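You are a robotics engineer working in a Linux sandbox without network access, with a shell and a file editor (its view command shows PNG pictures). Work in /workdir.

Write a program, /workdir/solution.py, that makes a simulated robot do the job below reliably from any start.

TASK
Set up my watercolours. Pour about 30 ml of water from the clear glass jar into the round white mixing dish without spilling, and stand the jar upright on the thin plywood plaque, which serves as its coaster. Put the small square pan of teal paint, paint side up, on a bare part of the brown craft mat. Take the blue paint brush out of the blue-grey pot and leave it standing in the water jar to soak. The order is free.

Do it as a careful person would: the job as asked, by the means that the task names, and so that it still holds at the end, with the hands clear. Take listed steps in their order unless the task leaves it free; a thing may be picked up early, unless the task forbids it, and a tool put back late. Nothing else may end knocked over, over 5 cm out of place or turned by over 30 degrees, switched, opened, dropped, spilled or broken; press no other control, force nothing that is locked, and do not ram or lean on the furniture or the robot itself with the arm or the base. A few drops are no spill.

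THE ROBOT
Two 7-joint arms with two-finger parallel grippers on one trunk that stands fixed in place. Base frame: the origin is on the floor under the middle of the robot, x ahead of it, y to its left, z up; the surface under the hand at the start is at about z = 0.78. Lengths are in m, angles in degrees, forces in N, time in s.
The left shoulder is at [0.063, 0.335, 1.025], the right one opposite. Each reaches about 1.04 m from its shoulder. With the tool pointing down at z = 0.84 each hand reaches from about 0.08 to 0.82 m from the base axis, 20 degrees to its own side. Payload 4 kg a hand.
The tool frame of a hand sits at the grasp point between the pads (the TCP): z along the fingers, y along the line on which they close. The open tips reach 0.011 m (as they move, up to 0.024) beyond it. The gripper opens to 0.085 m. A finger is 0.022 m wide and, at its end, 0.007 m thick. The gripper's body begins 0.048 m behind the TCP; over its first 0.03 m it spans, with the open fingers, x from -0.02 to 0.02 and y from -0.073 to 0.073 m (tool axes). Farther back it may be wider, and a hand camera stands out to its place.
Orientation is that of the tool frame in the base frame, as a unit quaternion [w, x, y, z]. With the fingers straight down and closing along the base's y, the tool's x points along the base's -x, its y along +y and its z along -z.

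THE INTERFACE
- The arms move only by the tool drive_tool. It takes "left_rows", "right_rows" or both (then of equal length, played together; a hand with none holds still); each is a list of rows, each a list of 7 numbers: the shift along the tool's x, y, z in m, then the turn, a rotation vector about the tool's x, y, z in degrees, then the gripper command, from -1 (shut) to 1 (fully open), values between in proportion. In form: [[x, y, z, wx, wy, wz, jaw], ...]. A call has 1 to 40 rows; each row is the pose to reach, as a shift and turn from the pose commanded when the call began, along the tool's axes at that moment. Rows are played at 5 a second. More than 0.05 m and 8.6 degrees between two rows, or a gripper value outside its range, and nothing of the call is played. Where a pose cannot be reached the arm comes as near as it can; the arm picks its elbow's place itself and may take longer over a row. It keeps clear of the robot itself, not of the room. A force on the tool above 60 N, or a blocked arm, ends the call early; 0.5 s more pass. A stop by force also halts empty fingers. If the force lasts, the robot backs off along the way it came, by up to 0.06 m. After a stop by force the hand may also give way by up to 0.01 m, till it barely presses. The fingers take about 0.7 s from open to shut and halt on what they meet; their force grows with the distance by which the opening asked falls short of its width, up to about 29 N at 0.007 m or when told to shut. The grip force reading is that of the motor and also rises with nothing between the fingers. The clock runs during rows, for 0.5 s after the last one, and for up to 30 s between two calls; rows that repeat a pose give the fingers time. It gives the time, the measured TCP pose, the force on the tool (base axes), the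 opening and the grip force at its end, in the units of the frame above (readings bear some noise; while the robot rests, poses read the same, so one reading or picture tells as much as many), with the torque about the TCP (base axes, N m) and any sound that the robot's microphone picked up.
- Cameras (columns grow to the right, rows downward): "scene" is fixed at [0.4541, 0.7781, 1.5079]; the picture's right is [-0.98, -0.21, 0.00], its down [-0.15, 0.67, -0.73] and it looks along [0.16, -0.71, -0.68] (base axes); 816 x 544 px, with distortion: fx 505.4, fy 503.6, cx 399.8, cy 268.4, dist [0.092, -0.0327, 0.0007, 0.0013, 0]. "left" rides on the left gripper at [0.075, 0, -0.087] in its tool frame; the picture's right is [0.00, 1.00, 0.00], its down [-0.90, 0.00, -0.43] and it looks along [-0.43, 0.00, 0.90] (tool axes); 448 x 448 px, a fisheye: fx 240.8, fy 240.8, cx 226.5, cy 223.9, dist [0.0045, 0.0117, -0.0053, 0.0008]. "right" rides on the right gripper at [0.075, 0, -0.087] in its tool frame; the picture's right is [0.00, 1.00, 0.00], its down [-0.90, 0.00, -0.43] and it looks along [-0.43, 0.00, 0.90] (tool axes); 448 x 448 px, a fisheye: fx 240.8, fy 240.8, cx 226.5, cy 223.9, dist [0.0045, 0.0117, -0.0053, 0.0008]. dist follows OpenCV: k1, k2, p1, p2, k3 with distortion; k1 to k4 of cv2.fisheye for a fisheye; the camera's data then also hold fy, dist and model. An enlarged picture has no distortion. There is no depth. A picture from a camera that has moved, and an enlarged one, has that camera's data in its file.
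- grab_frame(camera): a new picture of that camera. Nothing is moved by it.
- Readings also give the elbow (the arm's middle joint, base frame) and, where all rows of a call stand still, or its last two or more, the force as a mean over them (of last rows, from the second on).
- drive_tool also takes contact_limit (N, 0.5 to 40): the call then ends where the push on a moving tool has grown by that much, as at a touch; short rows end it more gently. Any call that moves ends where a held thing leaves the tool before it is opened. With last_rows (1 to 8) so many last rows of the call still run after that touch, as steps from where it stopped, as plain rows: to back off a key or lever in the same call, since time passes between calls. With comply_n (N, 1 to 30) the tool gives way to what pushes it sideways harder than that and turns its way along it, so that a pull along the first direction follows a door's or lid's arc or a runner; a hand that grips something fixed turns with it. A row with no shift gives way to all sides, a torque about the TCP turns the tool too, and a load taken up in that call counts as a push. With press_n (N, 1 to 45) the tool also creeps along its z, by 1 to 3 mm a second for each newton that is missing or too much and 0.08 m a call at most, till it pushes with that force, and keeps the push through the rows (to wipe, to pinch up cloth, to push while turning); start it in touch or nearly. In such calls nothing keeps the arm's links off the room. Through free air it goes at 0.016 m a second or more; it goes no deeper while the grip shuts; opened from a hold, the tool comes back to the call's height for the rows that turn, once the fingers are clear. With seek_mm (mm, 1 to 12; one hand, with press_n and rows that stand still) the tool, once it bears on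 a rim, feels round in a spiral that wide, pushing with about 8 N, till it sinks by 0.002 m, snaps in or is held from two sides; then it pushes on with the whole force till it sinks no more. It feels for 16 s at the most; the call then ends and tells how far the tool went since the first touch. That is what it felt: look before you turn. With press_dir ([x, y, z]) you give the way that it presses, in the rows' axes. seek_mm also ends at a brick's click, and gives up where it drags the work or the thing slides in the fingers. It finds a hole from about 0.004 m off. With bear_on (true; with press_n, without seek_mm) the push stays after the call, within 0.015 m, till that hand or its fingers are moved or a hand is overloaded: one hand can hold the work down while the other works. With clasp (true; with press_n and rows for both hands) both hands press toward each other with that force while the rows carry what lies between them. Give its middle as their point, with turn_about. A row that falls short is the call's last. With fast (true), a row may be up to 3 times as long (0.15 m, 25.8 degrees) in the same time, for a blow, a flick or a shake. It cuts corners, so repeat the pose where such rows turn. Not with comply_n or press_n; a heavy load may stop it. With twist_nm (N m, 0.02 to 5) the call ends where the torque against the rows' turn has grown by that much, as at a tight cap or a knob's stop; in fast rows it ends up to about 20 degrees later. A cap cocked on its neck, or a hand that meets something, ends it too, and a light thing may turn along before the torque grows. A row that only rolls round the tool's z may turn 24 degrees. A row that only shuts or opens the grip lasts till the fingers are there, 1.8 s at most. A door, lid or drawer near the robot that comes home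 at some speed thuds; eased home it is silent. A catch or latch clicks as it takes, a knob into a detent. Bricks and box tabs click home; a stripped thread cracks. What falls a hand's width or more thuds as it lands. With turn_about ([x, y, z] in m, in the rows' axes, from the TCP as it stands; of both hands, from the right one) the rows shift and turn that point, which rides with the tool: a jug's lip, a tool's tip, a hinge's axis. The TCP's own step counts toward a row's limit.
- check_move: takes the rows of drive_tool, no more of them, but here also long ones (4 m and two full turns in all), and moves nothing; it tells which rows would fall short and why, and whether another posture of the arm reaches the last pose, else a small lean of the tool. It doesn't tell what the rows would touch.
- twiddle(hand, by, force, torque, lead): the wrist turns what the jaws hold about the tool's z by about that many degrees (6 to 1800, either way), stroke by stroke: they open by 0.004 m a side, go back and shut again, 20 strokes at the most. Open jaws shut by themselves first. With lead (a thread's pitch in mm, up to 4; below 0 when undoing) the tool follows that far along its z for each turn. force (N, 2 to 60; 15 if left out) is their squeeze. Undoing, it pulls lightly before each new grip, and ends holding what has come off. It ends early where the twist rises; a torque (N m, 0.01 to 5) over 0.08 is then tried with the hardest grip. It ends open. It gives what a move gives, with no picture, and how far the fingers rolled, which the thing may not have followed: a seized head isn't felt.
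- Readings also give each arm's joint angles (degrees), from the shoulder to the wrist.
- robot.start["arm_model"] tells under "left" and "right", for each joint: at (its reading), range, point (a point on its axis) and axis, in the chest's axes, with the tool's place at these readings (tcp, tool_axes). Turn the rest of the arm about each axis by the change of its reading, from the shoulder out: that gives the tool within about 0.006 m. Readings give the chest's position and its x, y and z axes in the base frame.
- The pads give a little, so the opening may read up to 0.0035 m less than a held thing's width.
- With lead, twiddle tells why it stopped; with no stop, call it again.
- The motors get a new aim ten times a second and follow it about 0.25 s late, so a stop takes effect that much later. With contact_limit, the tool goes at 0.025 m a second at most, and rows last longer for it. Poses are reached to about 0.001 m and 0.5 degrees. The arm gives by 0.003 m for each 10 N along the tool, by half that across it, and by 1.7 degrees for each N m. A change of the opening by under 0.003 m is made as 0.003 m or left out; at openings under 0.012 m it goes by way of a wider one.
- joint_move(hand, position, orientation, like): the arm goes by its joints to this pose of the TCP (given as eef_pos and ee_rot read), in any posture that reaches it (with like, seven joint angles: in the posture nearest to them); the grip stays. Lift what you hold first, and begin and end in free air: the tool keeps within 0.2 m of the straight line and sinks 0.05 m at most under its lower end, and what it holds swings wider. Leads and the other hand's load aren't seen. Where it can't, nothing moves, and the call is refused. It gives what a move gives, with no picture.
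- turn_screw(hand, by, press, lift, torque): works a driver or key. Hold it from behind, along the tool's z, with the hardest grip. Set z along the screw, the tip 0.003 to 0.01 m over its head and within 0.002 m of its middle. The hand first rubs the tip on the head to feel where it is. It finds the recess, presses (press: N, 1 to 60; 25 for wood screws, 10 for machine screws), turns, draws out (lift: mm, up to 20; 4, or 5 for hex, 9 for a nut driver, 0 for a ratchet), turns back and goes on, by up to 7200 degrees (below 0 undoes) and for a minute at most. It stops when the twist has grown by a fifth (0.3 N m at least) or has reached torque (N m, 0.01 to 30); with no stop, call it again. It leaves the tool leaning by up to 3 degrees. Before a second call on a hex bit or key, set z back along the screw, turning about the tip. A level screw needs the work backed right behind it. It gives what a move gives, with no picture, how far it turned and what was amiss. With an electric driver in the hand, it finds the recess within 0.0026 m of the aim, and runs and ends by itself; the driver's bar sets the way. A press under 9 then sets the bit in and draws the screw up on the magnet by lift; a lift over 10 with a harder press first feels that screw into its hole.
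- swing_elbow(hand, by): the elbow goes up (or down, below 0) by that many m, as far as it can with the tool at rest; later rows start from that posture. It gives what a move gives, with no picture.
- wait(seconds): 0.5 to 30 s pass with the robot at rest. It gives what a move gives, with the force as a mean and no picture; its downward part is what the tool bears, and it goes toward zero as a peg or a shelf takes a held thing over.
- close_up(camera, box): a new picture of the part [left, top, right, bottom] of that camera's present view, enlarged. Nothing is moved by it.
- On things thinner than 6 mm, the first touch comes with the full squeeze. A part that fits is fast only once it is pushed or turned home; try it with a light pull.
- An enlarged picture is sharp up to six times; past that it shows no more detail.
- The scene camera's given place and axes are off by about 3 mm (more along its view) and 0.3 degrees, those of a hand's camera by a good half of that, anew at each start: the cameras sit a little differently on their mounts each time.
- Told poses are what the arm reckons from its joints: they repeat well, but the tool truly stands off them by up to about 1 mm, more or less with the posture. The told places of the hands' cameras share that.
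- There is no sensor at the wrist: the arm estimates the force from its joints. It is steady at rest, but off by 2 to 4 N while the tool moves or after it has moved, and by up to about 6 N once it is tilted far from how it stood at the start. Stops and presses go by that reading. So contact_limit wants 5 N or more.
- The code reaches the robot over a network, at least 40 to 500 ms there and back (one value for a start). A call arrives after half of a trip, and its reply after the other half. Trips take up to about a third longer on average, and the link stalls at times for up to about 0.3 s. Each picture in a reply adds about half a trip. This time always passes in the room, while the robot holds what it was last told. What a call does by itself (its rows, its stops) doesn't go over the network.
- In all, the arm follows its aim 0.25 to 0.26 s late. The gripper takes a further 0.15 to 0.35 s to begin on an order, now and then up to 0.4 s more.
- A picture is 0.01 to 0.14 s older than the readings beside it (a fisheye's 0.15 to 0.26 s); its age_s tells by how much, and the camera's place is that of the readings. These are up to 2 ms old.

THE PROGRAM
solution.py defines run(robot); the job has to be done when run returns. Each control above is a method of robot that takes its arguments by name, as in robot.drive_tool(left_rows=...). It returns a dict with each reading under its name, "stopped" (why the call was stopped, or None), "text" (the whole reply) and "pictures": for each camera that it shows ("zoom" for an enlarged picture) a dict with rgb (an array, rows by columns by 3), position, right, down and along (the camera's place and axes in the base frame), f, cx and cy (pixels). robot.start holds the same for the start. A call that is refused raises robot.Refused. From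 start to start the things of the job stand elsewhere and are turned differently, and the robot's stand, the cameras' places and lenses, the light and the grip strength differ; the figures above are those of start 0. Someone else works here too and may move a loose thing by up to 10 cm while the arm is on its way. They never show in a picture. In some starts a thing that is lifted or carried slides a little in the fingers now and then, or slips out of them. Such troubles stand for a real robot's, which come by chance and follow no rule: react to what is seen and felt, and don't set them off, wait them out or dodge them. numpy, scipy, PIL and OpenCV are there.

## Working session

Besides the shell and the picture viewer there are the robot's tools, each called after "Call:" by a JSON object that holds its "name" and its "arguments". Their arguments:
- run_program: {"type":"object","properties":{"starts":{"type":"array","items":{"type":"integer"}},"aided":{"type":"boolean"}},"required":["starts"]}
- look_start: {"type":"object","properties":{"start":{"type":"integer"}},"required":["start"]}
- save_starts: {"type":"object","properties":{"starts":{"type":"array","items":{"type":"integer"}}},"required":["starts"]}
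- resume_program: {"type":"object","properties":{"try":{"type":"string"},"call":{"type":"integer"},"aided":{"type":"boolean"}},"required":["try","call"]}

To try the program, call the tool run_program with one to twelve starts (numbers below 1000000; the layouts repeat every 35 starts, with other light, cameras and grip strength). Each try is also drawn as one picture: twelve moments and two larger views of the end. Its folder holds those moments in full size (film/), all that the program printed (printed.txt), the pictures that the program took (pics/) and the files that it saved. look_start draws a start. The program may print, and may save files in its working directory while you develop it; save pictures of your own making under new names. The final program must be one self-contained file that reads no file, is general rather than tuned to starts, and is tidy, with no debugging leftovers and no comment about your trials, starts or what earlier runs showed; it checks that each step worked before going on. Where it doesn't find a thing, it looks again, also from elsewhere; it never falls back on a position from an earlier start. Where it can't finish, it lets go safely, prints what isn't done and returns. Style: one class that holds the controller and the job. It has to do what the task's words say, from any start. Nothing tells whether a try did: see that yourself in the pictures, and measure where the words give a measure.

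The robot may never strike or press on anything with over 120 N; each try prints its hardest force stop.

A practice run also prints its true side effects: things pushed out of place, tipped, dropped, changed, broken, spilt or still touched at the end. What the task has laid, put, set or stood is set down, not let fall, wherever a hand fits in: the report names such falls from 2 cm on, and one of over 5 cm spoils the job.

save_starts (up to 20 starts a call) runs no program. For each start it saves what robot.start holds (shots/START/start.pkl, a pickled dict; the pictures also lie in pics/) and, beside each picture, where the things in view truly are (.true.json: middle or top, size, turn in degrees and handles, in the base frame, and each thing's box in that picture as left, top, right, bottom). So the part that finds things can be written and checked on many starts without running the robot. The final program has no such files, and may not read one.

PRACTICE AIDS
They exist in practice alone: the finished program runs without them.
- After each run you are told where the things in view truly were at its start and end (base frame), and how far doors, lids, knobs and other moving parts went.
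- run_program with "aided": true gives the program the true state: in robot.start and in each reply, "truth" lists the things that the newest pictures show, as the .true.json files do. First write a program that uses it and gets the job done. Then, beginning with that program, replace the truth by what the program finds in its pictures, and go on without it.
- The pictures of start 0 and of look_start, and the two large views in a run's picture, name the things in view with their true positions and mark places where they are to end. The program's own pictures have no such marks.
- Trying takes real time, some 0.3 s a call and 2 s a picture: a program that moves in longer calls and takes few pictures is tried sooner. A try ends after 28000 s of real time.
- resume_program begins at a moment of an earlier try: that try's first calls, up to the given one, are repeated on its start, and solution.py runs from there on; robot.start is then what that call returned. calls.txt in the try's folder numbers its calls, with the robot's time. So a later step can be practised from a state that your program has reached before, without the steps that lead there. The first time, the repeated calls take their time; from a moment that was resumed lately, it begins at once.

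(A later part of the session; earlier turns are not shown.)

```bash
cd /workdir; ls; ls runs | tail -30; wc -l src/*; cat runs/022_start80/log.txt | cut -c1-220 | tail -100
```

```text
build.py
dev
lg.sh
lst.py
mont.py
pics
pv.sh
py
runs
shots
solution.py
src
start0
vw.py
006_start39
006_start40
006_start41
007_start0
008_start0
009_start0
010_start0
010_start37
010_start38
011_start38
012_start38
013_start38
014_start38
015_start38
016_start38
017_start38
018_start36
018_start39
019_start36
019_start76
020_start72
020_start73
020_start75
020_start77
020_start78
020_start79
020_start80
020_start81
021_start80
022_start80
   98 src/10_head.py
  117 src/20_robot.py
   89 src/30_geom.py
  301 src/40_find.py
   95 src/50_plan.py
  415 src/60_job.py
 1115 total
[127 t=229 r=14] step soak_brush
[127 t=229 r=14] CHECKPOINT 127
[129 t=240 r=18] choose right 0 2.408 0.0 True
[130 t=246 r=22]   at right [ 0.4987 -0.494   0.9049] -102 [-16.5, 29.7, 6.4, 94.4, -4.0, 56.2, -77.7] F [-0.6, 0.3, 1.8] 0.0556
[132 t=246 r=25] near brush [ -3.1 -23.1] 0.92
[134 t=246 r=27] brush None [ 0.6 -0.7 -0.5] tilt 91.1 90 hd -102 0.99
[135 t=250 r=29]   at right [ 0.4999 -0.4956  0.8659] -103 [-16.4, 32.9, 6.5, 97.4, -4.6, 49.7, -77.6] F [-0.9, 1.5, -0.1] 0.0556
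[136 t=253 r=32]   at right [ 0.4994 -0.4951  0.8051] -103 [-17.6, 38.7, 4.8, 100.7, -4.5, 40.6, -77.7] F [-1.8, -0.6, 1.5] 0.0556
[138 t=259 r=37]   at right [ 0.4988 -0.4951  0.9279] -103 [-16.4, 27.9, 6.6, 92.6, -3.6, 59.7, -78.4] F [0.0, 0.8, -0.2] 0.0095
[140 t=259 r=39] brush hand [ 1.5 -0.7  0.4] tilt 92.0 90 hd -102 0.73
[141 t=259 r=40] choose right 161 3.405 0.0 True
[142 t=262 r=41]   at right [ 0.4989 -0.4951  0.9477] -103 [-16.2, 26.7, 6.8, 90.6, -3.5, 62.9, -78.5] F [-1.6, 1.2, -0.9] 0.0095
[143 t=268 r=48]   at right [ 0.6065 -0.1768  1.0666] -9 [49.7, 26.8, 6.7, 110.9, 88.9, 60.5, -128.7] F [-0.5, 3.2, -1.2] 0.0095
[145 t=268 r=53] near jar [ 26.3 -74.7] 0.28
[145 t=268 r=53] TROUBLE the jar is not where it was
[146 t=268 r=54] choose right 162 0.176 0.0 True
[147 t=270 r=55]   at right [ 0.6066 -0.1768  1.0698] -9 [49.7, 26.4, 6.7, 110.7, 88.7, 60.5, -128.0] F [-0.2, 3.1, -1.5] 0.0095
[148 t=274 r=59]   at right [ 0.7163 -0.2033  1.0704] 1 [36.6, 31.2, 9.9, 108.0, 115.9, 46.5, -141.0] F [-1.3, 3.9, 0.3] 0.0095
[150 t=274 r=62] near pot [-48.1 110.9] 0.38
[152 t=274 r=64] brush hand [3.1 1.8 1.2] tilt 15.7 15 hd 0 0.65
[153 t=274 r=65] choose right 129 0.306 0.0 True
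[154 t=278 r=70]   at right [ 0.6602 -0.0742  1.0693] 32 [50.5, 33.7, 6.7, 106.2, 107.3, 56.3, -131.5] F [-1.9, 4.3, 0.6] 0.0095
[156 t=278 r=72] near pot [ 75.8 108.8] 0.28
[159 t=291 r=87]   at right [ 0.5877 -0.0599  0.9552] 32 [57.7, 45.7, 4.2, 115.9, 108.8, 68.2, -152.2] F [-1.5, 4.2, -0.2] 0.0553
[164 t=303 r=103] survey dish [2.2 5.1] 0.84
[164 t=303 r=104] survey jar [4.3 1.3] 0.91
[164 t=303 r=104] survey mat [-2. -2.] 0.51
[164 t=303 r=104] survey pan [2. 1.] 0.86
[164 t=303 r=105] survey plaque [1.8 1.8] 0.66
[164 t=303 r=105] survey pot [1.8 0.8] 0.81
[166 t=303 r=108] brush pot [-44.3 -88.   92.1] tilt 26.4 90 hd 91 0.09
[168 t=303 r=111] brush jar [-152.3  -69.6   88.2] tilt 31.5 90 hd 44 0.12
[170 t=303 r=115] brush None [ 3.6 -0.1 -0.6] tilt 90.9 90 hd 0 1.0
[170 t=303 r=115] step soak_brush
[170 t=303 r=115] CHECKPOINT 170
[172 t=313 r=121]   cm right hand would fall short: row 6, 7, 8, 9 (row 6: joint 4 at its end (1 is at the shoulder); short by 0.072 m and 2.0 degrees; no clear posture reaches the last pose from here; it does with the t
[172 t=313 r=121] choose right 0 20.884 0.359 False
[172 t=313 r=121] TROUBLE no clear way for the right hand
[175 t=318 r=127] survey dish [0.8 3.7] 0.85
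[175 t=318 r=127] survey jar [3.4 2.4] 0.91
[175 t=318 r=128] survey mat [ 4.7 -1.3] 0.52
[175 t=318 r=128] survey pan [2.1 1.1] 0.86
[175 t=318 r=128] survey plaque [1.8 1.8] 0.65
[175 t=318 r=128] survey pot [1.6 0.6] 0.81
[177 t=318 r=131] brush pot [-44.1 -88.   92.1] tilt 26.5 90 hd 91 0.09
[179 t=318 r=134] brush jar [-153.2  -69.3   89. ] tilt 32.0 90 hd 43 0.12
[181 t=318 r=138] brush None [ 3.4  0.2 -0.6] tilt 90.4 90 hd 0 1.0
[181 t=318 r=138] step soak_brush
[181 t=318 r=138] CHECKPOINT 181
[183 t=328 r=143]   cm right hand would fall short: row 6, 7, 8, 9 (row 6: joint 4 at its end (1 is at the shoulder); short by 0.072 m and 2.0 degrees; no clear posture reaches the last pose from here; it does with the t
[183 t=328 r=143] choose right 0 20.584 0.044 False
[183 t=328 r=143] TROUBLE no clear way for the right hand
[186 t=333 r=149] survey dish [1.4 4.3] 0.85
[186 t=333 r=149] survey jar [4.6 1.6] 0.92
[186 t=333 r=149] survey mat [ 5.4 -0.6] 0.52
[186 t=333 r=149] survey pan [2.1 1.1] 0.87
[186 t=333 r=150] survey plaque [1.7 1.7] 0.65
[186 t=333 r=150] survey pot [1.5 0.5] 0.81
[188 t=333 r=153] brush pot [-44.5 -89.1  92.6] tilt 26.5 90 hd 91 0.09
[190 t=333 r=156] brush jar [-152.2  -70.    88.4] tilt 31.7 90 hd 45 0.12
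[192 t=333 r=161] brush None [ 2.8  0.9 -0.7] tilt 89.9 90 hd 0 1.0
[192 t=333 r=161] step soak_brush
[192 t=333 r=161] CHECKPOINT 192
[193 t=343 r=167] TROUBLE no clear way for the left hand
[196 t=347 r=173] survey dish [2. 5.] 0.84
[196 t=347 r=173] survey jar [3.8 0.8] 0.92
[196 t=347 r=173] survey mat [0. 0.] 0.51
[196 t=347 r=174] survey pan [2.1 3.1] 0.88
[196 t=347 r=174] survey plaque [1.7 1.7] 0.65
[196 t=347 r=174] survey pot [1.3 0.3] 0.8
[198 t=347 r=177] brush pot [-44.6 -88.9  92.8] tilt 25.9 90 hd 92 0.1
[200 t=347 r=180] brush jar [-152.5  -70.6   88.2] tilt 31.9 90 hd 44 0.12
[202 t=347 r=184] brush None [ 2.   0.8 -0.9] tilt 90.4 90 hd 0 1.0
[202 t=347 r=184] step soak_brush
[202 t=347 r=184] CHECKPOINT 202
[204 t=357 r=190]   cm right hand would fall short: row 6, 7, 8, 9 (row 6: joint 4 at its end (1 is at the shoulder); short by 0.072 m and 2.0 degrees; no clear posture reaches the last pose from here; it does with the t
[204 t=357 r=190] choose right 0 20.276 0.0 False
[204 t=357 r=190] TROUBLE no clear way for the right hand
[207 t=362 r=196] survey dish [0.6 3.6] 0.85
[207 t=362 r=196] survey jar [5. 2.] 0.92
[207 t=362 r=197] survey mat [0.7 0.7] 0.52
[207 t=362 r=197] survey pan [2.1 3.1] 0.89
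[207 t=362 r=197] survey plaque [1.7 1.7] 0.66
[207 t=362 r=197] survey pot [1.1 0.1] 0.81
[209 t=362 r=200] brush pot [-45.3 -89.6  92.8] tilt 26.7 90 hd 88 0.1
[211 t=362 r=203] brush jar [-150.5  -69.    89.7] tilt 31.4 90 hd 40 0.1
[213 t=362 r=207] brush None [ 2.2  1.3 -1.1] tilt 90.3 90 hd 0 1.0
[213 t=362 r=207] step soak_brush
[213 t=362 r=207] CHECKPOINT 213
[214 t=372 r=212] TROUBLE no clear way for the left hand
[217 t=376 r=219] survey dish [1.2 4.2] 0.85
[217 t=376 r=219] survey jar [4.2 1.2] 0.93
[217 t=376 r=220] survey mat [1.4 1.4] 0.52
[217 t=376 r=220] survey pan [2.1 3.1] 0.88
[217 t=376 r=220] survey plaque [1.6 1.6] 0.65
[217 t=376 r=220] survey pot [1. 2.] 0.8
[219 t=376 r=223] brush pot [-45.1 -88.   93.6] tilt 25.9 90 hd 91 0.1
[221 t=376 r=226] brush jar [-151.6  -70.7   88. ] tilt 31.6 90 hd 45 0.12
[223 t=376 r=231] brush None [ 3.   0.8 -1.5] tilt 90.0 90 hd 0 1.0
[223 t=376 r=231] end 26.366536670021773 ['the brush is not in the jar']
```

```bash
cd /workdir; cat src/10_head.py src/20_robot.py src/30_geom.py
```

```text
"""Set up the watercolours: paint pan on the mat, water in the dish, jar on its coaster, brush in the jar."""
import collections

import cv2
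import numpy as np
from scipy import ndimage
from scipy.spatial.transform import Rotation

HANDS = ("left", "right")
SIDE = {"left": 1.0, "right": -1.0}
OTHER = {"left": "right", "right": "left"}
UP = np.array([0.0, 0.0, 1.0])
TABLE = 0.78
DESK_LOW, DESK_HIGH = np.array([0.20, -0.70]), np.array([1.04, 0.70])
CHART_STEP, TALLEST = 0.004, 0.25
HEADINGS = np.arange(-130.0, 131.0, 5.0)

# The arm, and its hand as spheres in the tool frame.
UPPER_ARM, FOREARM, HAND_LENGTH = 0.421, 0.314, 0.31
ELBOW_UP = [10.0, -10.0, 0.0, 90.0, 0.0, 80.0, 0.0]
CAMERA_PLACE = np.array([0.075, 0.0, -0.087])
CAMERA_AXES = {"right": [0.0, 1.0, 0.0], "down": [-0.903, 0.0, -0.43], "along": [-0.43, 0.0, 0.903]}
HAND_HULL = np.array(
    [(0, side * y, z, r) for side in (-1, 1)
     for y, z, r in ((0.047, 0.002, 0.012), (0.050, -0.018, 0.014), (0.055, -0.040, 0.021), (0.048, -0.065, 0.025))]
    + [(0, 0, z, 0.046) for z in (-0.10, -0.15, -0.20, -0.25, -0.31)]
    + [(0.083, 0, -0.097, 0.026), (0.06, 0, -0.16, 0.04), (-0.045, 0, -0.11, 0.03)])

# Weights on log red, green and blue.
LIGHT = (0.0, 0.0, 1.0)
GREEN = (0.0, 1.0, 0.0)
RED = (1.0, -1.0, 0.0)
YELLOW = (0.0, 1.0, -1.0)
TEAL = (-1.0, 0.5, 0.5)
BLUE = (-1.0, 0.0, 1.0)
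WATER = (-1.5, 0.0, 0.5)
GRIPPER_DARK = -0.8

# Radius and height of an upright cylinder around each loose thing.
SIZE = {"jar": (0.037, 0.095), "dish": (0.043, 0.026), "pan": (0.033, 0.015),
        "plaque": (0.058, 0.011), "pot": (0.040, 0.105)}
# The outline by which a thing is known: half length, half width, corner radius, height, colour, contrast.
OUTLINE = {"jar": (0.0324, 0.0324, 0.0324, 0.095, LIGHT, 0.04),
           "dish": (0.0427, 0.0427, 0.0427, 0.025, LIGHT, 0.08),
           "pan": (0.0205, 0.0205, 0.002, 0.013, TEAL, 0.15),
           "plaque": (0.050, 0.035, 0.008, 0.003, YELLOW, 0.04),
           "pot": (0.039, 0.039, 0.039, 0.104, BLUE, 0.06),
           "mat": (0.230, 0.190, 0.002, 0.0, YELLOW, 0.03),
           "brush": (0.075, 0.006, 0.005, 0.006, BLUE, 0.1)}
GOOD_MATCH = {"jar": 0.55, "dish": 0.62, "pan": 0.55, "plaque": 0.57, "pot": 0.46, "mat": 0.4, "brush": 0.35}

# The jar, and how it is held and poured from.
RIM_RADIUS, RIM_HEIGHT, RIM_HALF_WIDTH = 0.0324, 0.095, 0.0015
BORE, FLOOR, SHOULDER, MOUTH = 0.034, 0.006, 0.082, 0.031
ML_PER_M = np.pi * BORE ** 2 * 1e6
JAR_HULL = np.array([(0.03 * np.cos(a), 0.03 * np.sin(a), 0.008, 0.008) for a in np.arange(12) * np.pi / 6]
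                    + [(0, 0, 0.037, 0.037), (0, 0, 0.07, 0.037)])
JAR_LEAN, JAR_GRIP_HEIGHT = 55.0, 0.068
WANTED_ML, ENOUGH_ML, CALM_TIME = 30.0, 24.0, 3.0
LIP_BEYOND, HEEL_HEIGHT, HEAD = 0.006, 0.021, 0.0015
# Tilts, row by row, about the one that would leave the right amount in the jar at rest. The pour is brisk and
# is cut off sharply, since a trickle runs down the outside of the glass.
POUR_TILTS = np.array([-12, -10, -7, -4, -1, 1, 2, 2, 2, -2, -8, -14, -18, -20, -20]) + 0.7

PLAQUE_TOP, PAN_GRIP_HEIGHT = 0.004, 0.024
PAN_HULL = np.array([(x, y, 0.008, 0.008) for x in (-0.019, 0, 0.019) for y in (-0.019, 0, 0.019)])

# The brush's frame has its origin at the tip of the bristles and its z along the handle.
BRUSH_LENGTH, BRUSH_FERRULE, BRUSH_GRIP = 0.2, 0.05, 0.162
BRUSH_HULL = np.array([(0, 0, z, 0.008) for z in np.arange(0.008, 0.2, 0.024)])
# A brush at rest in a vessel: how far its tip is from the axis, the tip's height, and its tilt.
BRUSH_REST = {"pot": (0.018, 0.010, 26.0), "jar": (0.029, 0.012, 31.0)}

# Of each thing that is carried: its spheres, the openings at which the fingers hold it, and the jaw that clears it.
HULL = {"jar": JAR_HULL, "pan": PAN_HULL, "brush": BRUSH_HULL}
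CLEAR_JAW = {"jar": 1.0, "pan": 0.6, "brush": 0.3}
HOLDING = {"jar": (0.068, 0.078), "pan": (0.044, 0.054), "brush": (0.004, 0.017)}


class Watercolours:
    """Finds the things with the hand cameras, plans the arms' ways and does the job."""

    def __init__(self, robot):
        self.robot = robot
        self.state = dict(robot.start)
        self.jaw = {hand: 1.0 for hand in HANDS}
        self.views = {}
        self.at = {}
        self.seen = set()
        self.desk_edge = DESK_LOW[0]
        self.bare_mat = self.room = None
        self.brush = self.brush_in = None
        self.held = None
        self.unable = dict.fromkeys(HANDS, 0)
        self.pan_goal = None
        self.jar_bias = self.first_ml = None
        self.poured = 0.0
        self.more_tilt = 0.0
    # ---- the robot ----

    def call(self, control, **arguments):
        reply = getattr(self.robot, control)(**arguments)
        self.state.update(reply)
        return reply

    def pose(self, hand):
        w, x, y, z = self.state[f"{hand}_ee_rot"]
        pose = self.frame(self.state[f"{hand}_eef_pos"])
        pose[:3, :3] = Rotation.from_quat([x, y, z, w]).as_matrix()
        return pose

    def width(self, hand):
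        return self.state[f"{hand}_gripper_width"]

    def rows(self, hand, poses):
        steps = np.linalg.inv(self.pose(hand)) @ np.asarray(poses)
        turns = Rotation.from_matrix(steps[:, :3, :3]).as_rotvec(degrees=True)
        return {f"{hand}_rows": np.column_stack([steps[:, :3, 3], turns, np.full(len(steps), self.jaw[hand])]).tolist()}

    def can_reach(self, hand, poses):
        reply = self.robot.check_move(**self.rows(hand, poses))
        return "fall short" not in reply["text"]

    def play(self, hand, poses, **limits):
        """Drive through the poses, one a row; tells why it stopped, if it did."""
        for first in range(0, len(poses), 39):
            stopped = self.call("drive_tool", **self.rows(hand, poses[first:first + 39]), **limits)["stopped"]
            if stopped:
                return stopped
        return None

    def paced(self, poses, step, turn):
        """Rows along a line of poses that ease in and out and keep within a step and a turn."""
        poses = np.asarray(poses)
        shifts = np.diff(poses[:, :3, 3], axis=0)
        turns = Rotation.from_matrix(np.swapaxes(poses[:-1, :3, :3], 1, 2) @ poses[1:, :3, :3]).as_rotvec()
        lengths = np.maximum(np.linalg.norm(shifts, axis=1) / step, np.degrees(np.linalg.norm(turns, axis=1)) / turn)
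        run = np.r_[0, np.cumsum(lengths + 1e-9)]
        count = int(np.ceil(run[-1])) + 3
        speed = np.minimum(1, np.minimum(np.arange(count), np.arange(count)[::-1]) * 0.25 + 0.25)
        at = np.interp(np.cumsum(speed) / speed.sum() * run[-1], run, np.arange(len(poses)))
        index = np.minimum(at.astype(int), len(turns) - 1)
        share = (at - index)[:, None]
        rows = poses[index]
        rows[:, :3, 3] += share * shifts[index]
        rows[:, :3, :3] = rows[:, :3, :3] @ Rotation.from_rotvec(share * turns[index]).as_matrix()
        return list(rows)

    def glide(self, hand, *legs, step=0.04, turn=7.0, **limits):
        """Move along legs (a pose, or a line of poses) and check that the hand got there."""
        rows = [self.pose(hand)]
        for leg in legs:
            rows += self.paced([rows[-1], *np.reshape(leg, (-1, 4, 4))], step, turn)
        stopped = self.play(hand, rows[1:], **limits)
        if stopped:
            raise RuntimeError(f"the {hand} hand was stopped: {stopped}")
        if not self.near(self.pose(hand), rows[-1], 0.006, 3.0):
            raise RuntimeError(f"the {hand} hand fell short of its aim")

    def lower(self, hand, goal):
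        """Ease a held thing down till it meets its support, or to a little under where it should."""
        def above():
            return self.pose(hand)[2, 3] - goal[2, 3]

        heights = np.r_[np.arange(0.06, 0.008, -0.003), np.arange(0.007, -0.003, -0.001)] - 0.0005
        self.glide(hand, self.raised(goal, above()), step=0.008)
        for _ in range(5):
            before = above()
            self.play(hand, self.raised(goal, heights[heights < before - 0.0005]), contact_limit=7)
            if above() < 0.003 or before - above() < 0.001:
                return

    def grip(self, hand, jaw):
        self.jaw[hand] = jaw
        self.play(hand, [self.pose(hand)] * 3)
        return self.width(hand)

    def jump(self, hand, pose):
        """Bring an empty hand to a pose high over the desk, with the elbow up."""
        now, self.jaw[hand] = self.pose(hand), 1.0
        if self.near(now, pose, 0.004, 2.0):
            return
        if now[2, 3] < TABLE + 0.29:
            self.play(hand, self.paced([now, self.raised(now, TABLE + 0.3 - now[2, 3])], 0.045, 8.0))
        x, y, z, w = Rotation.from_matrix(pose[:3, :3]).as_quat().tolist()
        try:
            self.call("joint_move", hand=hand, position=pose[:3, 3].tolist(), orientation=[w, x, y, z], like=ELBOW_UP)
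        except self.robot.Refused:
            self.glide(hand, pose)

    def make_room(self, hand):
        """Take the other hand aside, to where its camera overlooks the work."""
        side = -SIDE[hand]
        self.jump(OTHER[hand], self.tool((0.42, 0.48 * side, TABLE + 0.44), -50.0 * side, 35.0))

    def look(self, hand):
        """A picture from a hand, with the desk top's colour in it to take out the camera's cast and exposure."""
        view = dict(self.call("grab_frame", camera=hand)["pictures"][hand])
        points = self.on_table(self.grid((0.38, -0.55), (0.62, 0.55), 0.01)).reshape(-1, 3)
        colours = np.stack([self.sample(view, channel, points) for channel in np.eye(3)], 1)
        colours = colours[colours[:, 1] > np.log(np.percentile(view["rgb"], 85) + 8) - 0.5]
        view["desk"] = np.median(colours, 0) if len(colours) > 500 or hand not in self.views else self.views[hand]["desk"]
        self.views[hand] = view
        return view

    def zoom(self, hand, centre, radius):
        """An enlarged picture of a ball of space."""
        pose, last = self.pose(hand), self.views[hand]
        view = {**last, "position": self.apply(pose, CAMERA_PLACE),
                **{axis: pose[:3, :3] @ direction for axis, direction in CAMERA_AXES.items()}}
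        half = view["f"] * np.arctan(radius / np.linalg.norm(centre - view["position"]))
        size = np.array(last["rgb"].shape[1::-1])
        middle = np.clip(self.project(view, centre), 10, size - 10)
        box = np.r_[np.maximum(middle - half, 0), np.minimum(middle + half, size)]
        return {**self.call("close_up", camera=hand, box=box.tolist())["pictures"]["zoom"], "desk": last["desk"]}
    # ---- geometry ----

    @staticmethod
    def unit(vector):
        return vector / (np.linalg.norm(vector, axis=-1, keepdims=True) + 1e-12)

    @staticmethod
    def frame(position=(0.0, 0.0, 0.0), heading=0.0, tilt=0.0):
        """Poses whose x points along `heading` and whose z leans that way by `tilt` degrees."""
        position = np.asarray(position, float)
        a, t, _ = np.broadcast_arrays(np.radians(heading), np.radians(tilt), position[..., 0])
        pose = np.zeros(a.shape + (4, 4))
        pose[..., :3, 0] = np.stack([np.cos(a) * np.cos(t), np.sin(a) * np.cos(t), -np.sin(t)], -1)
        pose[..., :3, 1] = np.stack([-np.sin(a), np.cos(a), 0 * a], -1)
        pose[..., :3, 2] = np.stack([np.cos(a) * np.sin(t), np.sin(a) * np.sin(t), np.cos(t)], -1)
        pose[..., :3, 3], pose[..., 3, 3] = position, 1.0
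        return pose

    def tool(self, position, heading=0.0, lean=0.0):
        """Tool poses with the fingers `lean` degrees off straight down, toward `heading`, camera on top."""
        return self.frame(position, heading, -lean) @ np.diag([1.0, -1.0, -1.0, 1.0])

    @staticmethod
    def apply(pose, points):
        return np.asarray(points) @ pose[:3, :3].T + pose[:3, 3]

    def raised(self, pose, height):
        return self.frame(np.multiply.outer(height, UP)) @ pose

    def backed(self, pose, distance):
        return pose @ self.frame(-distance * UP)

    @staticmethod
    def near(pose, other, distance, degrees):
        turn = Rotation.from_matrix(pose[:3, :3].T @ other[:3, :3]).magnitude()
        return np.linalg.norm(pose[:3, 3] - other[:3, 3]) < distance and np.degrees(turn) < degrees

    @staticmethod
    def heading_of(pose):
        return np.degrees(np.arctan2(pose[1, 0], pose[0, 0]))

    @staticmethod
    def tilt_of(pose):
        return np.degrees(np.arccos(np.clip(pose[2, 2], -1, 1)))

    @staticmethod
    def grid(low, high, step):
        return np.stack(np.meshgrid(*(np.arange(a, b + 1e-9, step) for a, b in zip(low, high)), indexing="ij"), -1)

    @staticmethod
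    def on_table(xy, height=0.0):
        xy = np.asarray(xy, float)[..., :2]
        return np.concatenate([xy, np.full(xy.shape[:-1] + (1,), TABLE + height)], -1)

    @staticmethod
    def contour(half_length, half_width, corner, height, count=96):
        """Evenly spaced points, anticlockwise, of a rounded rectangle or a circle."""
        angle = (np.arange(720) + 0.5) * np.pi / 360
        ray = np.stack([np.cos(angle), np.sin(angle)], 1)
        line = np.sign(ray) * [half_length - corner, half_width - corner] + corner * ray
        line = np.vstack([line, line[:1]])
        run = np.r_[0, np.cumsum(np.linalg.norm(np.diff(line, axis=0), axis=1))]
        at = np.arange(count) * run[-1] / count
        return np.stack([np.interp(at, run, line[:, 0]), np.interp(at, run, line[:, 1]), np.full(count, height)], 1)

    # ---- pictures ----

    @staticmethod
    def project(view, points):
        offset = np.asarray(points) - view["position"]
        x, y, z = (offset @ view[axis] for axis in ("right", "down", "along"))
        if view.get("model") == "fisheye":
            radius = np.hypot(x, y) + 1e-12
            angle = np.arctan2(radius, z)
            scale = angle * np.polyval([*view["dist"][::-1], 1.0], angle ** 2) / radius
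            scale = np.where(angle < 1.1, scale, 1e3)
        else:
            scale = 1.0 / np.maximum(z, 1e-3)
        return np.stack([view["cx"] + view["f"] * x * scale, view["cy"] + view.get("fy", view["f"]) * y * scale], -1)

    def sample(self, view, colour, points):
        """A colour of the picture where the points appear in it; NaN outside of it."""
        image = np.log(view["rgb"].astype(np.float32) + 8) @ np.float32(colour)
        pixels = self.project(view, points)
        return ndimage.map_coordinates(image, [pixels[..., 1], pixels[..., 0]], order=1, cval=np.nan)

    def tint(self, view, colour, points):
        """That colour less the desk top's."""
        return self.sample(view, colour, points) - view["desk"] @ colour
```

```bash
cd /workdir; cat src/40_find.py src/50_plan.py
```

```text
    # ---- finding things ----

    def outline_score(self, view, cells, outline, turns):
        """For each turn and cell, how clearly the outline shows around it (1 at most), and the cells in view."""
        *shape, colour, contrast = outline
        step = cells[1, 0, 0] - cells[0, 0, 0]
        plane = self.on_table(cells, shape[3])
        top = self.tint(view, colour, plane)
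        seen = np.isfinite(top)
        if sum(colour) == 0:
            top = np.clip(top, 0.5 * contrast, 4 * contrast)
        else:
            top[self.tint(view, GREEN, plane) < GRIPPER_DARK] = np.nan
        field = -3.0 * np.stack([ndimage.gaussian_filter(top, 1.2, order=order) for order in ((1, 0), (0, 1))])
        field = np.nan_to_num(field / np.hypot(np.linalg.norm(field, axis=0), contrast))
        points = self.contour(*shape)[:, :2]
        half = int(np.hypot(*shape[:2]) / step) + 2
        score = np.zeros((len(turns),) + top.shape, np.float32)
        for total, turn in zip(score, turns):
            line = points @ self.frame(heading=turn)[:2, :2].T
            along = self.unit(np.roll(line, -1, 0) - np.roll(line, 1, 0))
            for layer, weight in zip(field, [along[:, 1], -along[:, 0]]):
                kernel = np.zeros((2 * half + 1,) * 2)
                np.add.at(kernel, tuple(np.round(line / step).astype(int).T + half), weight / len(line))
                total += cv2.filter2D(layer, -1, kernel, borderType=cv2.BORDER_CONSTANT)
        return score, seen

    def rim_score(self, view, cells):
        """The same for the clear jar, whose rim shows as a thin light ring."""
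        *shape, colour, contrast = OUTLINE["jar"]
        step, plane = cells[1, 0, 0] - cells[0, 0, 0], self.on_table(cells, RIM_HEIGHT)
        top = self.tint(view, colour, plane).astype(np.float32)
        seen, score = np.isfinite(top), 0.0
        for point in self.contour(*shape, count=40)[:, 1::-1]:
            inner, ring, outer = (cv2.warpAffine(top, np.column_stack([np.eye(2), -scale * point / step]),
                                                 top.shape[::-1], borderValue=np.nan) for scale in (0.875, 1.0, 1.125))
            score = score + np.clip(np.nan_to_num(ring - np.maximum(inner, outer)) / contrast, 0, 1) / 40
        return score[None], seen

    def mistakable(self, name, view, cells):
        """The cells where the dish's rim could be taken for the jar's, or the held jar's for the dish's."""
        if name == "jar" and "dish" in self.at:
            rim, angle = self.on_table(self.at["dish"], SIZE["dish"][1]), 0.04
        elif name == "dish" and self.held and self.held[1] == "jar":
            rim, angle = self.apply(self.pose(self.held[0]) @ self.held[2], RIM_HEIGHT * UP), 0.08
        else:
            return False
        rays = self.unit(self.on_table(cells, SIZE[name][1]) - view["position"])
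        return rays @ self.unit(rim - view["position"]) > np.cos(angle)

    def spot(self, name, views, near=None, span=0.13):
        """The best match for a thing, near a place or anywhere on the desk: (x, y, turn) and its score."""
        margin = span + np.hypot(*OUTLINE[name][:2]) + 0.015
        low, high = (DESK_LOW, DESK_HIGH) if near is None else (near[:2] - margin, near[:2] + margin)
        cells = self.grid(low, high, 0.006 if name == "mat" else 0.002)
        turns = {"pan": np.arange(0, 90, 6.0), "plaque": np.arange(0, 180, 4.0),
                 "mat": np.arange(0, 180, 2.0), "brush": np.arange(0, 180, 3.0)}.get(name, [0.0])
        total, weights, slack = 0.0, 0.0, 7 if name == "jar" else 3
        for view in views:
            score, seen = (self.rim_score(view, cells) if name == "jar"
                           else self.outline_score(view, cells, OUTLINE[name], turns))
            seen[self.mistakable(name, view, cells)] = False
            weight = seen / np.linalg.norm(self.on_table(cells) - view["position"], axis=-1) ** 4
            total = total + weight * (score + 2 * ndimage.maximum_filter(score, (1, slack, slack))) / 3
            weights = weights + weight
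        score = total / (weights + 1e-9) * (cells[..., 0] > self.desk_edge + 0.01)
        if near is not None:
            score[:, np.linalg.norm(cells - near[:2], axis=-1) > span] = 0
        best = np.unravel_index(score.argmax(), score.shape)
        return np.array([*cells[best[1:]], turns[best[0]]]), score[best]

    def sight(self, name, views):
        """Where some pictures show a thing that has to be near its last place, and how far from that it is."""
        place, score = self.spot(name, views, self.at[name])
        self.note("near", name, place, score)
        if score < 0.75 * GOOD_MATCH[name]:
            raise RuntimeError(f"the {name} is not where it was")
        return place, np.linalg.norm(place[:2] - self.at[name][:2])

    def edge_strength(self, view, points, colour, half_width, reach):
        """Across a closed curve: its outward normals, offsets along them, and how well each offset shows an
        edge where the colour falls off or, given a half width, a line of that colour."""
        along = self.unit(np.roll(points, -1, 0) - np.roll(points, 1, 0))
        normals = self.unit(np.cross(along, view["position"] - points))
        step = np.linalg.norm(points.mean(0) - view["position"]) / view["f"] / 2
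        shift = int(round(half_width / step))
        margin, count = shift + 8, int(reach / step) + 1
        offsets = np.arange(-count - margin, count + margin + 1) * step
        strips = points + np.multiply.outer([-4 * step, 0, 4 * step], along)
        profile = self.sample(view, colour, strips[:, :, None] + offsets[:, None] * normals[:, None]).mean(0)
        fall = np.nan_to_num(-6.0 * ndimage.gaussian_filter1d(profile, 2.4, order=1))
        if shift:
            outer, inner = np.roll(fall, -shift, 1), -np.roll(fall, shift, 1)
            fall = 1.3 * np.minimum(outer, inner) + 0.1 * (outer + inner)
        return normals, offsets[margin:-margin], fall[:, margin:-margin]

    def fit(self, view, curves, looks, guess, leeway, reaches=(0.004, 0.002, 0.001, 0.0007)):
        """Move the parameters of some curves onto the picture's edges; gives them and each curve's share that fits."""
        guess = np.array(guess, float)
        value = guess.copy()
        for reach in reaches:
            normals, found, trust = [], [], []
            for points, (colour, half_width) in zip(curves(value), looks):
                normal, offsets, strength = self.edge_strength(view, points, colour, half_width, reach)
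                peak = strength.max(1, keepdims=True)
                cap = np.maximum(strength - peak + 0.15 * np.abs(peak), 0) + 1e-12
                cap *= np.abs(np.arange(len(offsets)) - strength.argmax(1)[:, None]) <= 3
                normals.append(normal)
                found.append(cap @ offsets / cap.sum(1))
                trust.append(np.clip(peak[:, 0] / 0.04 - 1, 0, 1))
            normals, found, trust = np.vstack(normals), np.hstack(found), np.hstack(trust)
            now = np.vstack(curves(value))
            slope = np.stack([((np.vstack(curves(value + 1e-3 * nudge)) - now) * normals).sum(1) * 1e3
                              for nudge in np.diag(leeway)], 1)
            change, prior = np.zeros(len(value)), 0.0007 ** 2
            for scale in np.geomspace(reach, reach / 3, 6):
                weight = trust / (1 + ((found - slope @ change) / scale) ** 2) ** 2
                change = np.linalg.solve(slope.T @ (slope * weight[:, None]) + prior * np.eye(len(value)),
                                         slope.T @ (weight * found) + prior * (guess - value) / leeway)
            value += change * leeway
        fits = trust * (np.abs(found - slope @ change) < 0.7 * reaches[-1])
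        return value, fits.reshape(len(looks), -1).mean(1)

    def locate(self, name, hand):
        """Look for a flat thing around its last place with one hand's camera and fit its outline."""
        view = self.look(hand)
        place, moved = self.sight(name, [view])
        *shape, colour, _ = OUTLINE[name]
        outline = self.contour(*shape)
        place, (share,) = self.fit(view, lambda v: [self.apply(self.frame(self.on_table(v), v[2]), outline)],
                                   [(colour, 0.0)], place, np.array([0.004, 0.004, 5.0]), (0.004, 0.003, 0.002))
        self.note("locate", name, place, share)
        if share < 0.5:
            raise RuntimeError(f"the {name} doesn't show clearly")
        self.at[name] = place
        return moved

    def gauge_jar(self, hand, guess, standing=False, upright=True):
        """Fit the jar's rim in a close picture and, if it is upright, its water's edge; gives its pose and its ml."""
        view = self.zoom(hand, self.apply(guess, 0.07 * UP), 0.066)
        rim, water = self.contour(*[RIM_RADIUS] * 3, 0.0), self.contour(*[BORE] * 3, 0.0)
        looks = [(LIGHT, RIM_HALF_WIDTH), (WATER, 0.0)]
        top = self.apply(guess, RIM_HEIGHT * UP)

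        def mouth(value):
            pose = self.frame(top + value[:3])
            pose[:3, :3] = guess[:3, :3] @ Rotation.from_rotvec([value[3], value[4], 0]).as_matrix()
            return pose

        def curves(value):
            pose = mouth(value)
            return [self.apply(pose, rim), self.apply(pose, -value[5] * UP) + water]

        def water_score(value):
            strength = self.edge_strength(view, curves(value)[1], WATER, 0.0, 0.0008)[2]
            return np.clip(strength.max(1), 0, 0.25).mean()

        play = 0.002 if standing else 0.1
        leeway = np.array([0.01, 0.01, 0.003 if standing else 0.01, play / 3, play, 0.02])
        value, shares = self.fit(view, lambda v: curves(v)[:1], looks[:1], np.zeros(6), leeway,
                                 (0.012, 0.008, 0.004, 0.002, 0.001))
        if upright:
            value = max((value + [0, 0, 0, 0, pitch, depth] for depth in np.arange(0.025, 0.082, 0.0015)
                         for pitch in ([0.0] if standing else np.arange(-0.05, 0.051, 0.025))), key=water_score)
            value, shares = self.fit(view, curves, looks, value, leeway, (0.002, 0.0015, 0.001, 0.0007))
        pose, content = self.backed(mouth(value), RIM_HEIGHT), (RIM_HEIGHT - FLOOR - value[5]) * ML_PER_M
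        self.note("gauge", standing, pose, content, shares, value)
        if shares.min() < 0.3 or shares.mean() < 0.45:
            raise RuntimeError("the jar doesn't show clearly")
        return pose, content

    def brush_score(self, view, poses):
        """For each pose, the share of the blue handle that shows there, less what shows beyond its ends."""
        along = np.r_[BRUSH_FERRULE - 0.006, np.linspace(BRUSH_FERRULE + 0.006, BRUSH_LENGTH - 0.003, 16), BRUSH_LENGTH + 0.005]
        weights = np.r_[-2.0, 2.0, np.ones(14), 3.0, -3.0] / 19
        radius = np.interp(along, [0.05, 0.075, 0.2], [0.005, 0.007, 0.0037])[:, None]
        centres = poses[:, None, :3, 3] + along[:, None] * poses[:, None, :3, 2]
        rays = centres - view["position"]
        across = self.unit(np.cross(poses[:, None, :3, 2], rays))
        clear = radius + 0.002 + 1.5 * np.linalg.norm(rays, axis=-1, keepdims=True) / view["f"]
        points = np.stack([centres + offset * across for offset in (radius / 2, -radius / 2, clear, -clear)])
        blue = np.clip(np.nan_to_num(self.tint(view, BLUE, points)), 0.15, 0.7)
        contrast = 0.75 * (blue[:2].min(0) - blue[2:].max(0)) + 0.25 * (blue[:2].mean(0) - blue[2:].mean(0))
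        return np.clip(contrast / 0.25, 0, 1) @ weights

    def fit_brush(self, views, guesses, leeway, about=None):
        """Shake some guesses at the brush's pose, in the axes `about`, till it fits the pictures; gives it and its score.

        The first picture counts as true; a second camera may be a little off from it."""
        random = np.random.default_rng(0)
        guesses = np.reshape(guesses, (-1, 4, 4))
        middle = self.apply(guesses.mean(0), BRUSH_LENGTH / 2 * UP)
        views = [view for view in views if np.isfinite(self.sample(view, BLUE, middle[None])).all()] or views
        source, value = np.arange(5000) % len(guesses), np.zeros((5000, 9))
        for scale in np.geomspace(1.0, 0.1, 9):
            value = value + scale * random.standard_normal(value.shape)
            moves = self.frame(value[:, :3] * leeway[:3])
            moves[:, :3, :3] = Rotation.from_rotvec(value[:, 3:6] * leeway[3:], degrees=True).as_matrix()
            pivots = self.backed(guesses[source], -BRUSH_LENGTH / 2) if about is None else about
            poses = pivots @ moves @ np.linalg.inv(pivots) @ guesses[source]
            scores = np.mean([self.brush_score(view, self.frame(slack * value[:, 6:]) @ poses)
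                              for view, slack in zip(views, (0.0, 0.005))], 0)
            best = np.argsort(0.01 * (value ** 2).sum(1) - scores)[:100]
            source, value = np.repeat(source[best], 50), np.repeat(value[best], 50, 0)
        return poses[best[0]], scores[best[0]]

    def sight_brush(self, views, vessel):
        """The brush's pose in a vessel or, with none, lying on the desk, and how well it shows there."""
        if vessel:
            aside, height, tilt = BRUSH_REST[vessel]
            guesses = (self.frame(self.on_table(self.at[vessel]), np.arange(0, 360, 10.0))
                       @ self.frame((-aside, 0.0, height), 0.0, tilt))
            leeway = (0.003, 0.003, 0.003, 3.0, 1.5, 0.0)
        else:
            place = self.at["brush"]
            guesses = self.backed(self.frame(self.on_table(place, 0.006), place[2] + np.array([0, 180]), 90.0),
                                  (BRUSH_LENGTH + BRUSH_FERRULE) / 2)
            leeway = (0.002, 0.004, 0.006, 3.0, 1.5, 0.0)
        pose, score = self.fit_brush(views, guesses, leeway)
        self.note("brush", vessel, pose, score)
        return pose, score

    def find_brush(self, views):
        """Look for the brush in the pot and in the jar, and failing that all over the desk."""
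        sightings = {}
        for vessel in self.seen & BRUSH_REST.keys():
            close = [self.zoom(hand, self.on_table(self.at[vessel], 0.13), 0.13) for hand in HANDS]
            sightings[vessel] = self.sight_brush(close, vessel)
        if not any(score > GOOD_MATCH["brush"] for _, score in sightings.values()):
            self.at["brush"], _ = self.spot("brush", views, self.at.get("brush", self.at.get("pot")), 0.26)
            close = [self.zoom(hand, self.on_table(self.at["brush"]), 0.13) for hand in HANDS]
            sightings[None] = self.sight_brush(close, None)
        vessel = max(sightings, key=lambda vessel: sightings[vessel][1])
        if sightings[vessel][1] > GOOD_MATCH["brush"]:
            self.brush, self.brush_in = sightings[vessel][0], vessel
            self.seen.add("brush")

    def surfaces(self, view, cells):
        """Which cells show the plain desk top, which are as light as it, and which are of the mat's brown."""
        red, yellow, light = (ndimage.gaussian_filter(self.tint(view, colour, self.on_table(cells)), 0.8)
                              for colour in (RED, YELLOW, GREEN))
        return (np.abs(red) < 0.07) & (np.abs(yellow) < 0.08) & (light > -0.6), light > -0.45, (yellow > 0.09) & (red > 0.04)

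    def map_desk(self, views):
        """Chart the bare mat, and the room left by other things that stand about."""
        cells = self.grid(DESK_LOW, DESK_HIGH, CHART_STEP)
        mat = self.at.get("mat", np.zeros(3))
        outside_mat = np.max(np.abs((cells - mat[:2]) @ self.frame(heading=mat[2])[:2, :2]) - OUTLINE["mat"][:2], -1)
        known = cells[..., 0] < self.desk_edge + 0.02
        for name in SIZE.keys() & self.seen:
            known |= np.linalg.norm(cells - self.at[name][:2], axis=-1) < SIZE[name][0] + 0.022
        if "brush" in self.seen and self.brush_in is None:
            known |= self.off_brush(self.on_table(cells)) < 0.022
        flats, bare, nearest = [], False, np.inf
        for view in views:
            plain, light, brown = self.surfaces(view, cells)
            flats.append(ndimage.binary_erosion(plain | (outside_mat < 0.02) & light, iterations=2, border_value=1))
            distance = np.linalg.norm(self.on_table(cells) - view["position"], axis=-1) + np.where(light, 0, 1)
            bare, nearest = np.where(distance < nearest, brown & (outside_mat < -0.005), bare), np.minimum(nearest, distance)
        self.bare_mat = ndimage.distance_transform_edt(ndimage.median_filter(bare, 3)) * CHART_STEP
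        posts, solid, layers = cells[::3, ::3], (~np.any(flats, 0) & ~known)[::3, ::3], []
        for level in np.arange(0.0, 0.42, 3 * CHART_STEP):
            for view, flat in zip(views, flats):
                eye = view["position"]
                behind = eye[:2] + (posts - eye[:2]) / max(1 - level / (eye[2] - TABLE), 0.1)
                solid = solid & (self.read_chart(flat, behind) < 0.5) & (level < TALLEST)
            layers.append(solid)
        self.room = ndimage.distance_transform_edt(~np.dstack(layers)) * 3 * CHART_STEP - 0.008

    @staticmethod
    def read_chart(chart, xy):
        index = np.moveaxis((xy[..., :2] - DESK_LOW) / CHART_STEP, -1, 0)
        return ndimage.map_coordinates(chart.astype(float), index, order=1)

    def survey(self):
        """Look over the desk with both hands, from further places while something is missing."""
        views, self.seen = [], set()
        cells = self.grid((DESK_LOW[0], -0.5), (0.6, 0.5), CHART_STEP)
        for x, y, lean in ((0.42, 0.20, 15.0), (0.52, 0.13, 10.0), (0.40, 0.40, 22.0)):
            for hand in sorted(HANDS, key=lambda hand: self.pose(hand)[2, 3]):
                self.jump(hand, self.tool((x, y * SIDE[hand], TABLE + 0.38), 0.0, lean))
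            views += [self.look(hand) for hand in HANDS]
            plain = np.any([self.surfaces(view, cells)[0] for view in views], 0)
            self.desk_edge = cells[np.argmax(plain.mean(1) > 0.55), 0, 0]
            for name in sorted(OUTLINE.keys() - self.seen - {"brush"}):
                place, score = self.spot(name, views[-2:], self.at.get(name))
                if score < GOOD_MATCH[name] and name in self.at:
                    place, score = self.spot(name, views[-2:])
                self.note("survey", name, place, score)
                if score > GOOD_MATCH[name]:
                    self.at[name] = place
                    self.seen.add(name)
            if "brush" not in self.seen:
                self.find_brush(views[-2:])
            if self.seen == OUTLINE.keys():
                break
        self.map_desk(views)

    def note(self, *a):
        pass

    # ---- planning ----

    def strain(self, hand, poses):
        """How awkward tool poses are for an arm: far, cramped, rolled over, or with the wrist bent or twisted much."""
        def excess(value, scale):
            return (np.maximum(value, 0) / scale) ** 2

        shoulder = np.add(self.state["chest position"], [0.06, 0.33 * SIDE[hand], 0.0])
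        fingers = poses[..., :3, 2]
        wrist = poses[..., :3, 3] - HAND_LENGTH * fingers
        distance = np.linalg.norm(wrist - shoulder, axis=-1)
        out = self.unit(wrist - shoulder)
        across = self.unit(np.cross(UP, out))
        cosine = np.clip((distance ** 2 + FOREARM ** 2 - UPPER_ARM ** 2) / (2 * distance * FOREARM), -1, 1)[..., None]
        forearm = out * cosine - np.cross(out, across) * np.sqrt(1 - cosine ** 2)
        bend = np.degrees(np.arccos(np.clip((forearm * fingers).sum(-1), -1, 1)))
        twist = np.degrees(np.arccos(np.clip(-(across * poses[..., :3, 1]).sum(-1), -1, 1)))
        return (excess(distance - 0.64, 0.04) + excess(0.42 - distance, 0.07) + excess(bend - 80, 20)
                + excess(twist - 30, 55) + excess(0.22 - wrist[..., 0], 0.06)
                + excess(-poses[..., 2, 0] - 0.4, 0.1) + excess(np.abs(poses[..., 2, 1]) - 0.35, 0.12))

    def off_brush(self, points):
        """How far points are from the brush's axis."""
        local = (points - self.brush[:3, 3]) @ self.brush[:3, :3]
        local[..., 2] -= np.clip(local[..., 2], 0, BRUSH_LENGTH)
        return np.linalg.norm(local, axis=-1)

    def crowding(self, poses, hull, ignore=()):
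        """How near a hull of spheres comes to anything on the desk; large where it would touch."""
        centres = np.swapaxes(poses[..., :3, :3] @ hull[:, :3].T + poses[..., :3, 3:], -1, -2)
        index = np.moveaxis((centres - self.on_table(DESK_LOW)) / (3 * CHART_STEP), -1, 0)
        gap = ndimage.map_coordinates(self.room, index, order=1, mode="nearest")
        for name, (radius, height) in SIZE.items():
            if name in self.at and name not in ignore:
                aside = np.linalg.norm(centres[..., :2] - self.at[name][:2], axis=-1) - radius
                above = centres[..., 2] - TABLE - height
                gap = np.minimum(gap, np.hypot(np.maximum(aside, 0), np.maximum(above, 0)))
        if self.brush is not None and "brush" not in ignore:
            gap = np.minimum(gap, self.off_brush(centres) - 0.01)
        gap = (gap - hull[:, 3]).min(-1)
        return 3 * (np.maximum(0.02 - gap, 0) / 0.02) ** 2 + 30 * np.clip((0.004 - gap) / 0.004, 0, 1)

    def hull(self, held=None, spheres=None):
        """The hand's spheres, with those of what it holds."""
        if held is None:
            return HAND_HULL
        return np.vstack([HAND_HULL, np.column_stack([self.apply(held, spheres[:, :3]), spheres[:, 3]])])

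    def way(self, hand, goal, hull, ignore, rises):
        """The best bowed and raised way to a pose: its three legs (up, across, down) and how crowded it is."""
        start = self.pose(hand)
        share = np.linspace(0, 1, 21)[:, None]
        turn = Rotation.from_matrix(start[:3, :3].T @ goal[:3, :3]).as_rotvec()
        bows = self.grid((-0.18, -0.18), (0.18, 0.18), 0.03).reshape(-1, 2)
        lowest = min(start[2, 3] + 0.02, goal[2, 3])
        ways = np.tile(start, (len(rises), len(bows), len(share), 1, 1))
        ways[..., :3, :3] = start[:3, :3] @ Rotation.from_rotvec(share * turn).as_matrix()
        ways[..., :2, 3] += share * (goal - start)[:2, 3] + 4 * share * (1 - share) * bows[:, None]
        for raised, rise in zip(ways, rises):
            raised[..., 2, 3] = np.linspace(max(start[2, 3], lowest + rise), max(goal[2, 3], lowest + rise), len(share))
        crowd = self.crowding(ways, hull, ignore)
        cost = (2 * crowd.mean(-1) + 0.3 * crowd.max(-1) + self.strain(hand, ways).mean(-1)
                + 4 * np.linalg.norm(bows, axis=1) + np.arange(len(rises))[:, None] * 0.7)
        if self.held is not None:
            cost += 100 * np.maximum(self.desk_edge + 0.045 - ways[..., 0, 3], 0).mean(-1)
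        best = np.unravel_index(cost.argmin(), cost.shape)
        return [ways[best][:1], ways[best][1:], goal[None]], crowd[best].max()

    def option_costs(self, hand, options, hull=HAND_HULL, ignore=()):
        """The cost of each option, an option being the key poses of one way to do a step."""
        return self.strain(hand, options).max(-1) + self.crowding(options, hull, ignore).max(-1)

    def choose(self, hand, options, costs, hull=HAND_HULL, ignore=(), rises=(0.0, 0.08, 0.16, 0.24)):
        """The cheapest option that the arm can do from here, and a clear way to its first pose."""
        start = self.pose(hand)
        turns = Rotation.from_matrix(start[:3, :3].T @ options[:, 0, :3, :3]).magnitude()
        costs = costs + 0.5 * turns + 20 * (turns > 2.8)
        for _ in range(10):
            best = costs.argmin()
            if costs[best] > 28:
                break
            legs, crowd = self.way(hand, options[best, 0], hull, ignore, rises)
            ok = crowd < 25 and self.can_reach(hand, [legs[0][0], *legs[1][3::4], *options[best]])
            self.note("choose", hand, best, costs[best], crowd, ok)
            if ok:
                return best, legs
            similar = [self.near(option[0], options[best, 0], 0.05, 12.0) for option in options]
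            costs = np.where(similar, np.inf, costs)
        self.unable[hand] += 1
        raise RuntimeError(f"no clear way for the {hand} hand")

    def best_hand(self, cost_for):
        """The hand that suits a step best, unless it has just proved unable."""
        return min(HANDS, key=lambda hand: cost_for(hand) + 15 * self.unable[hand])
```

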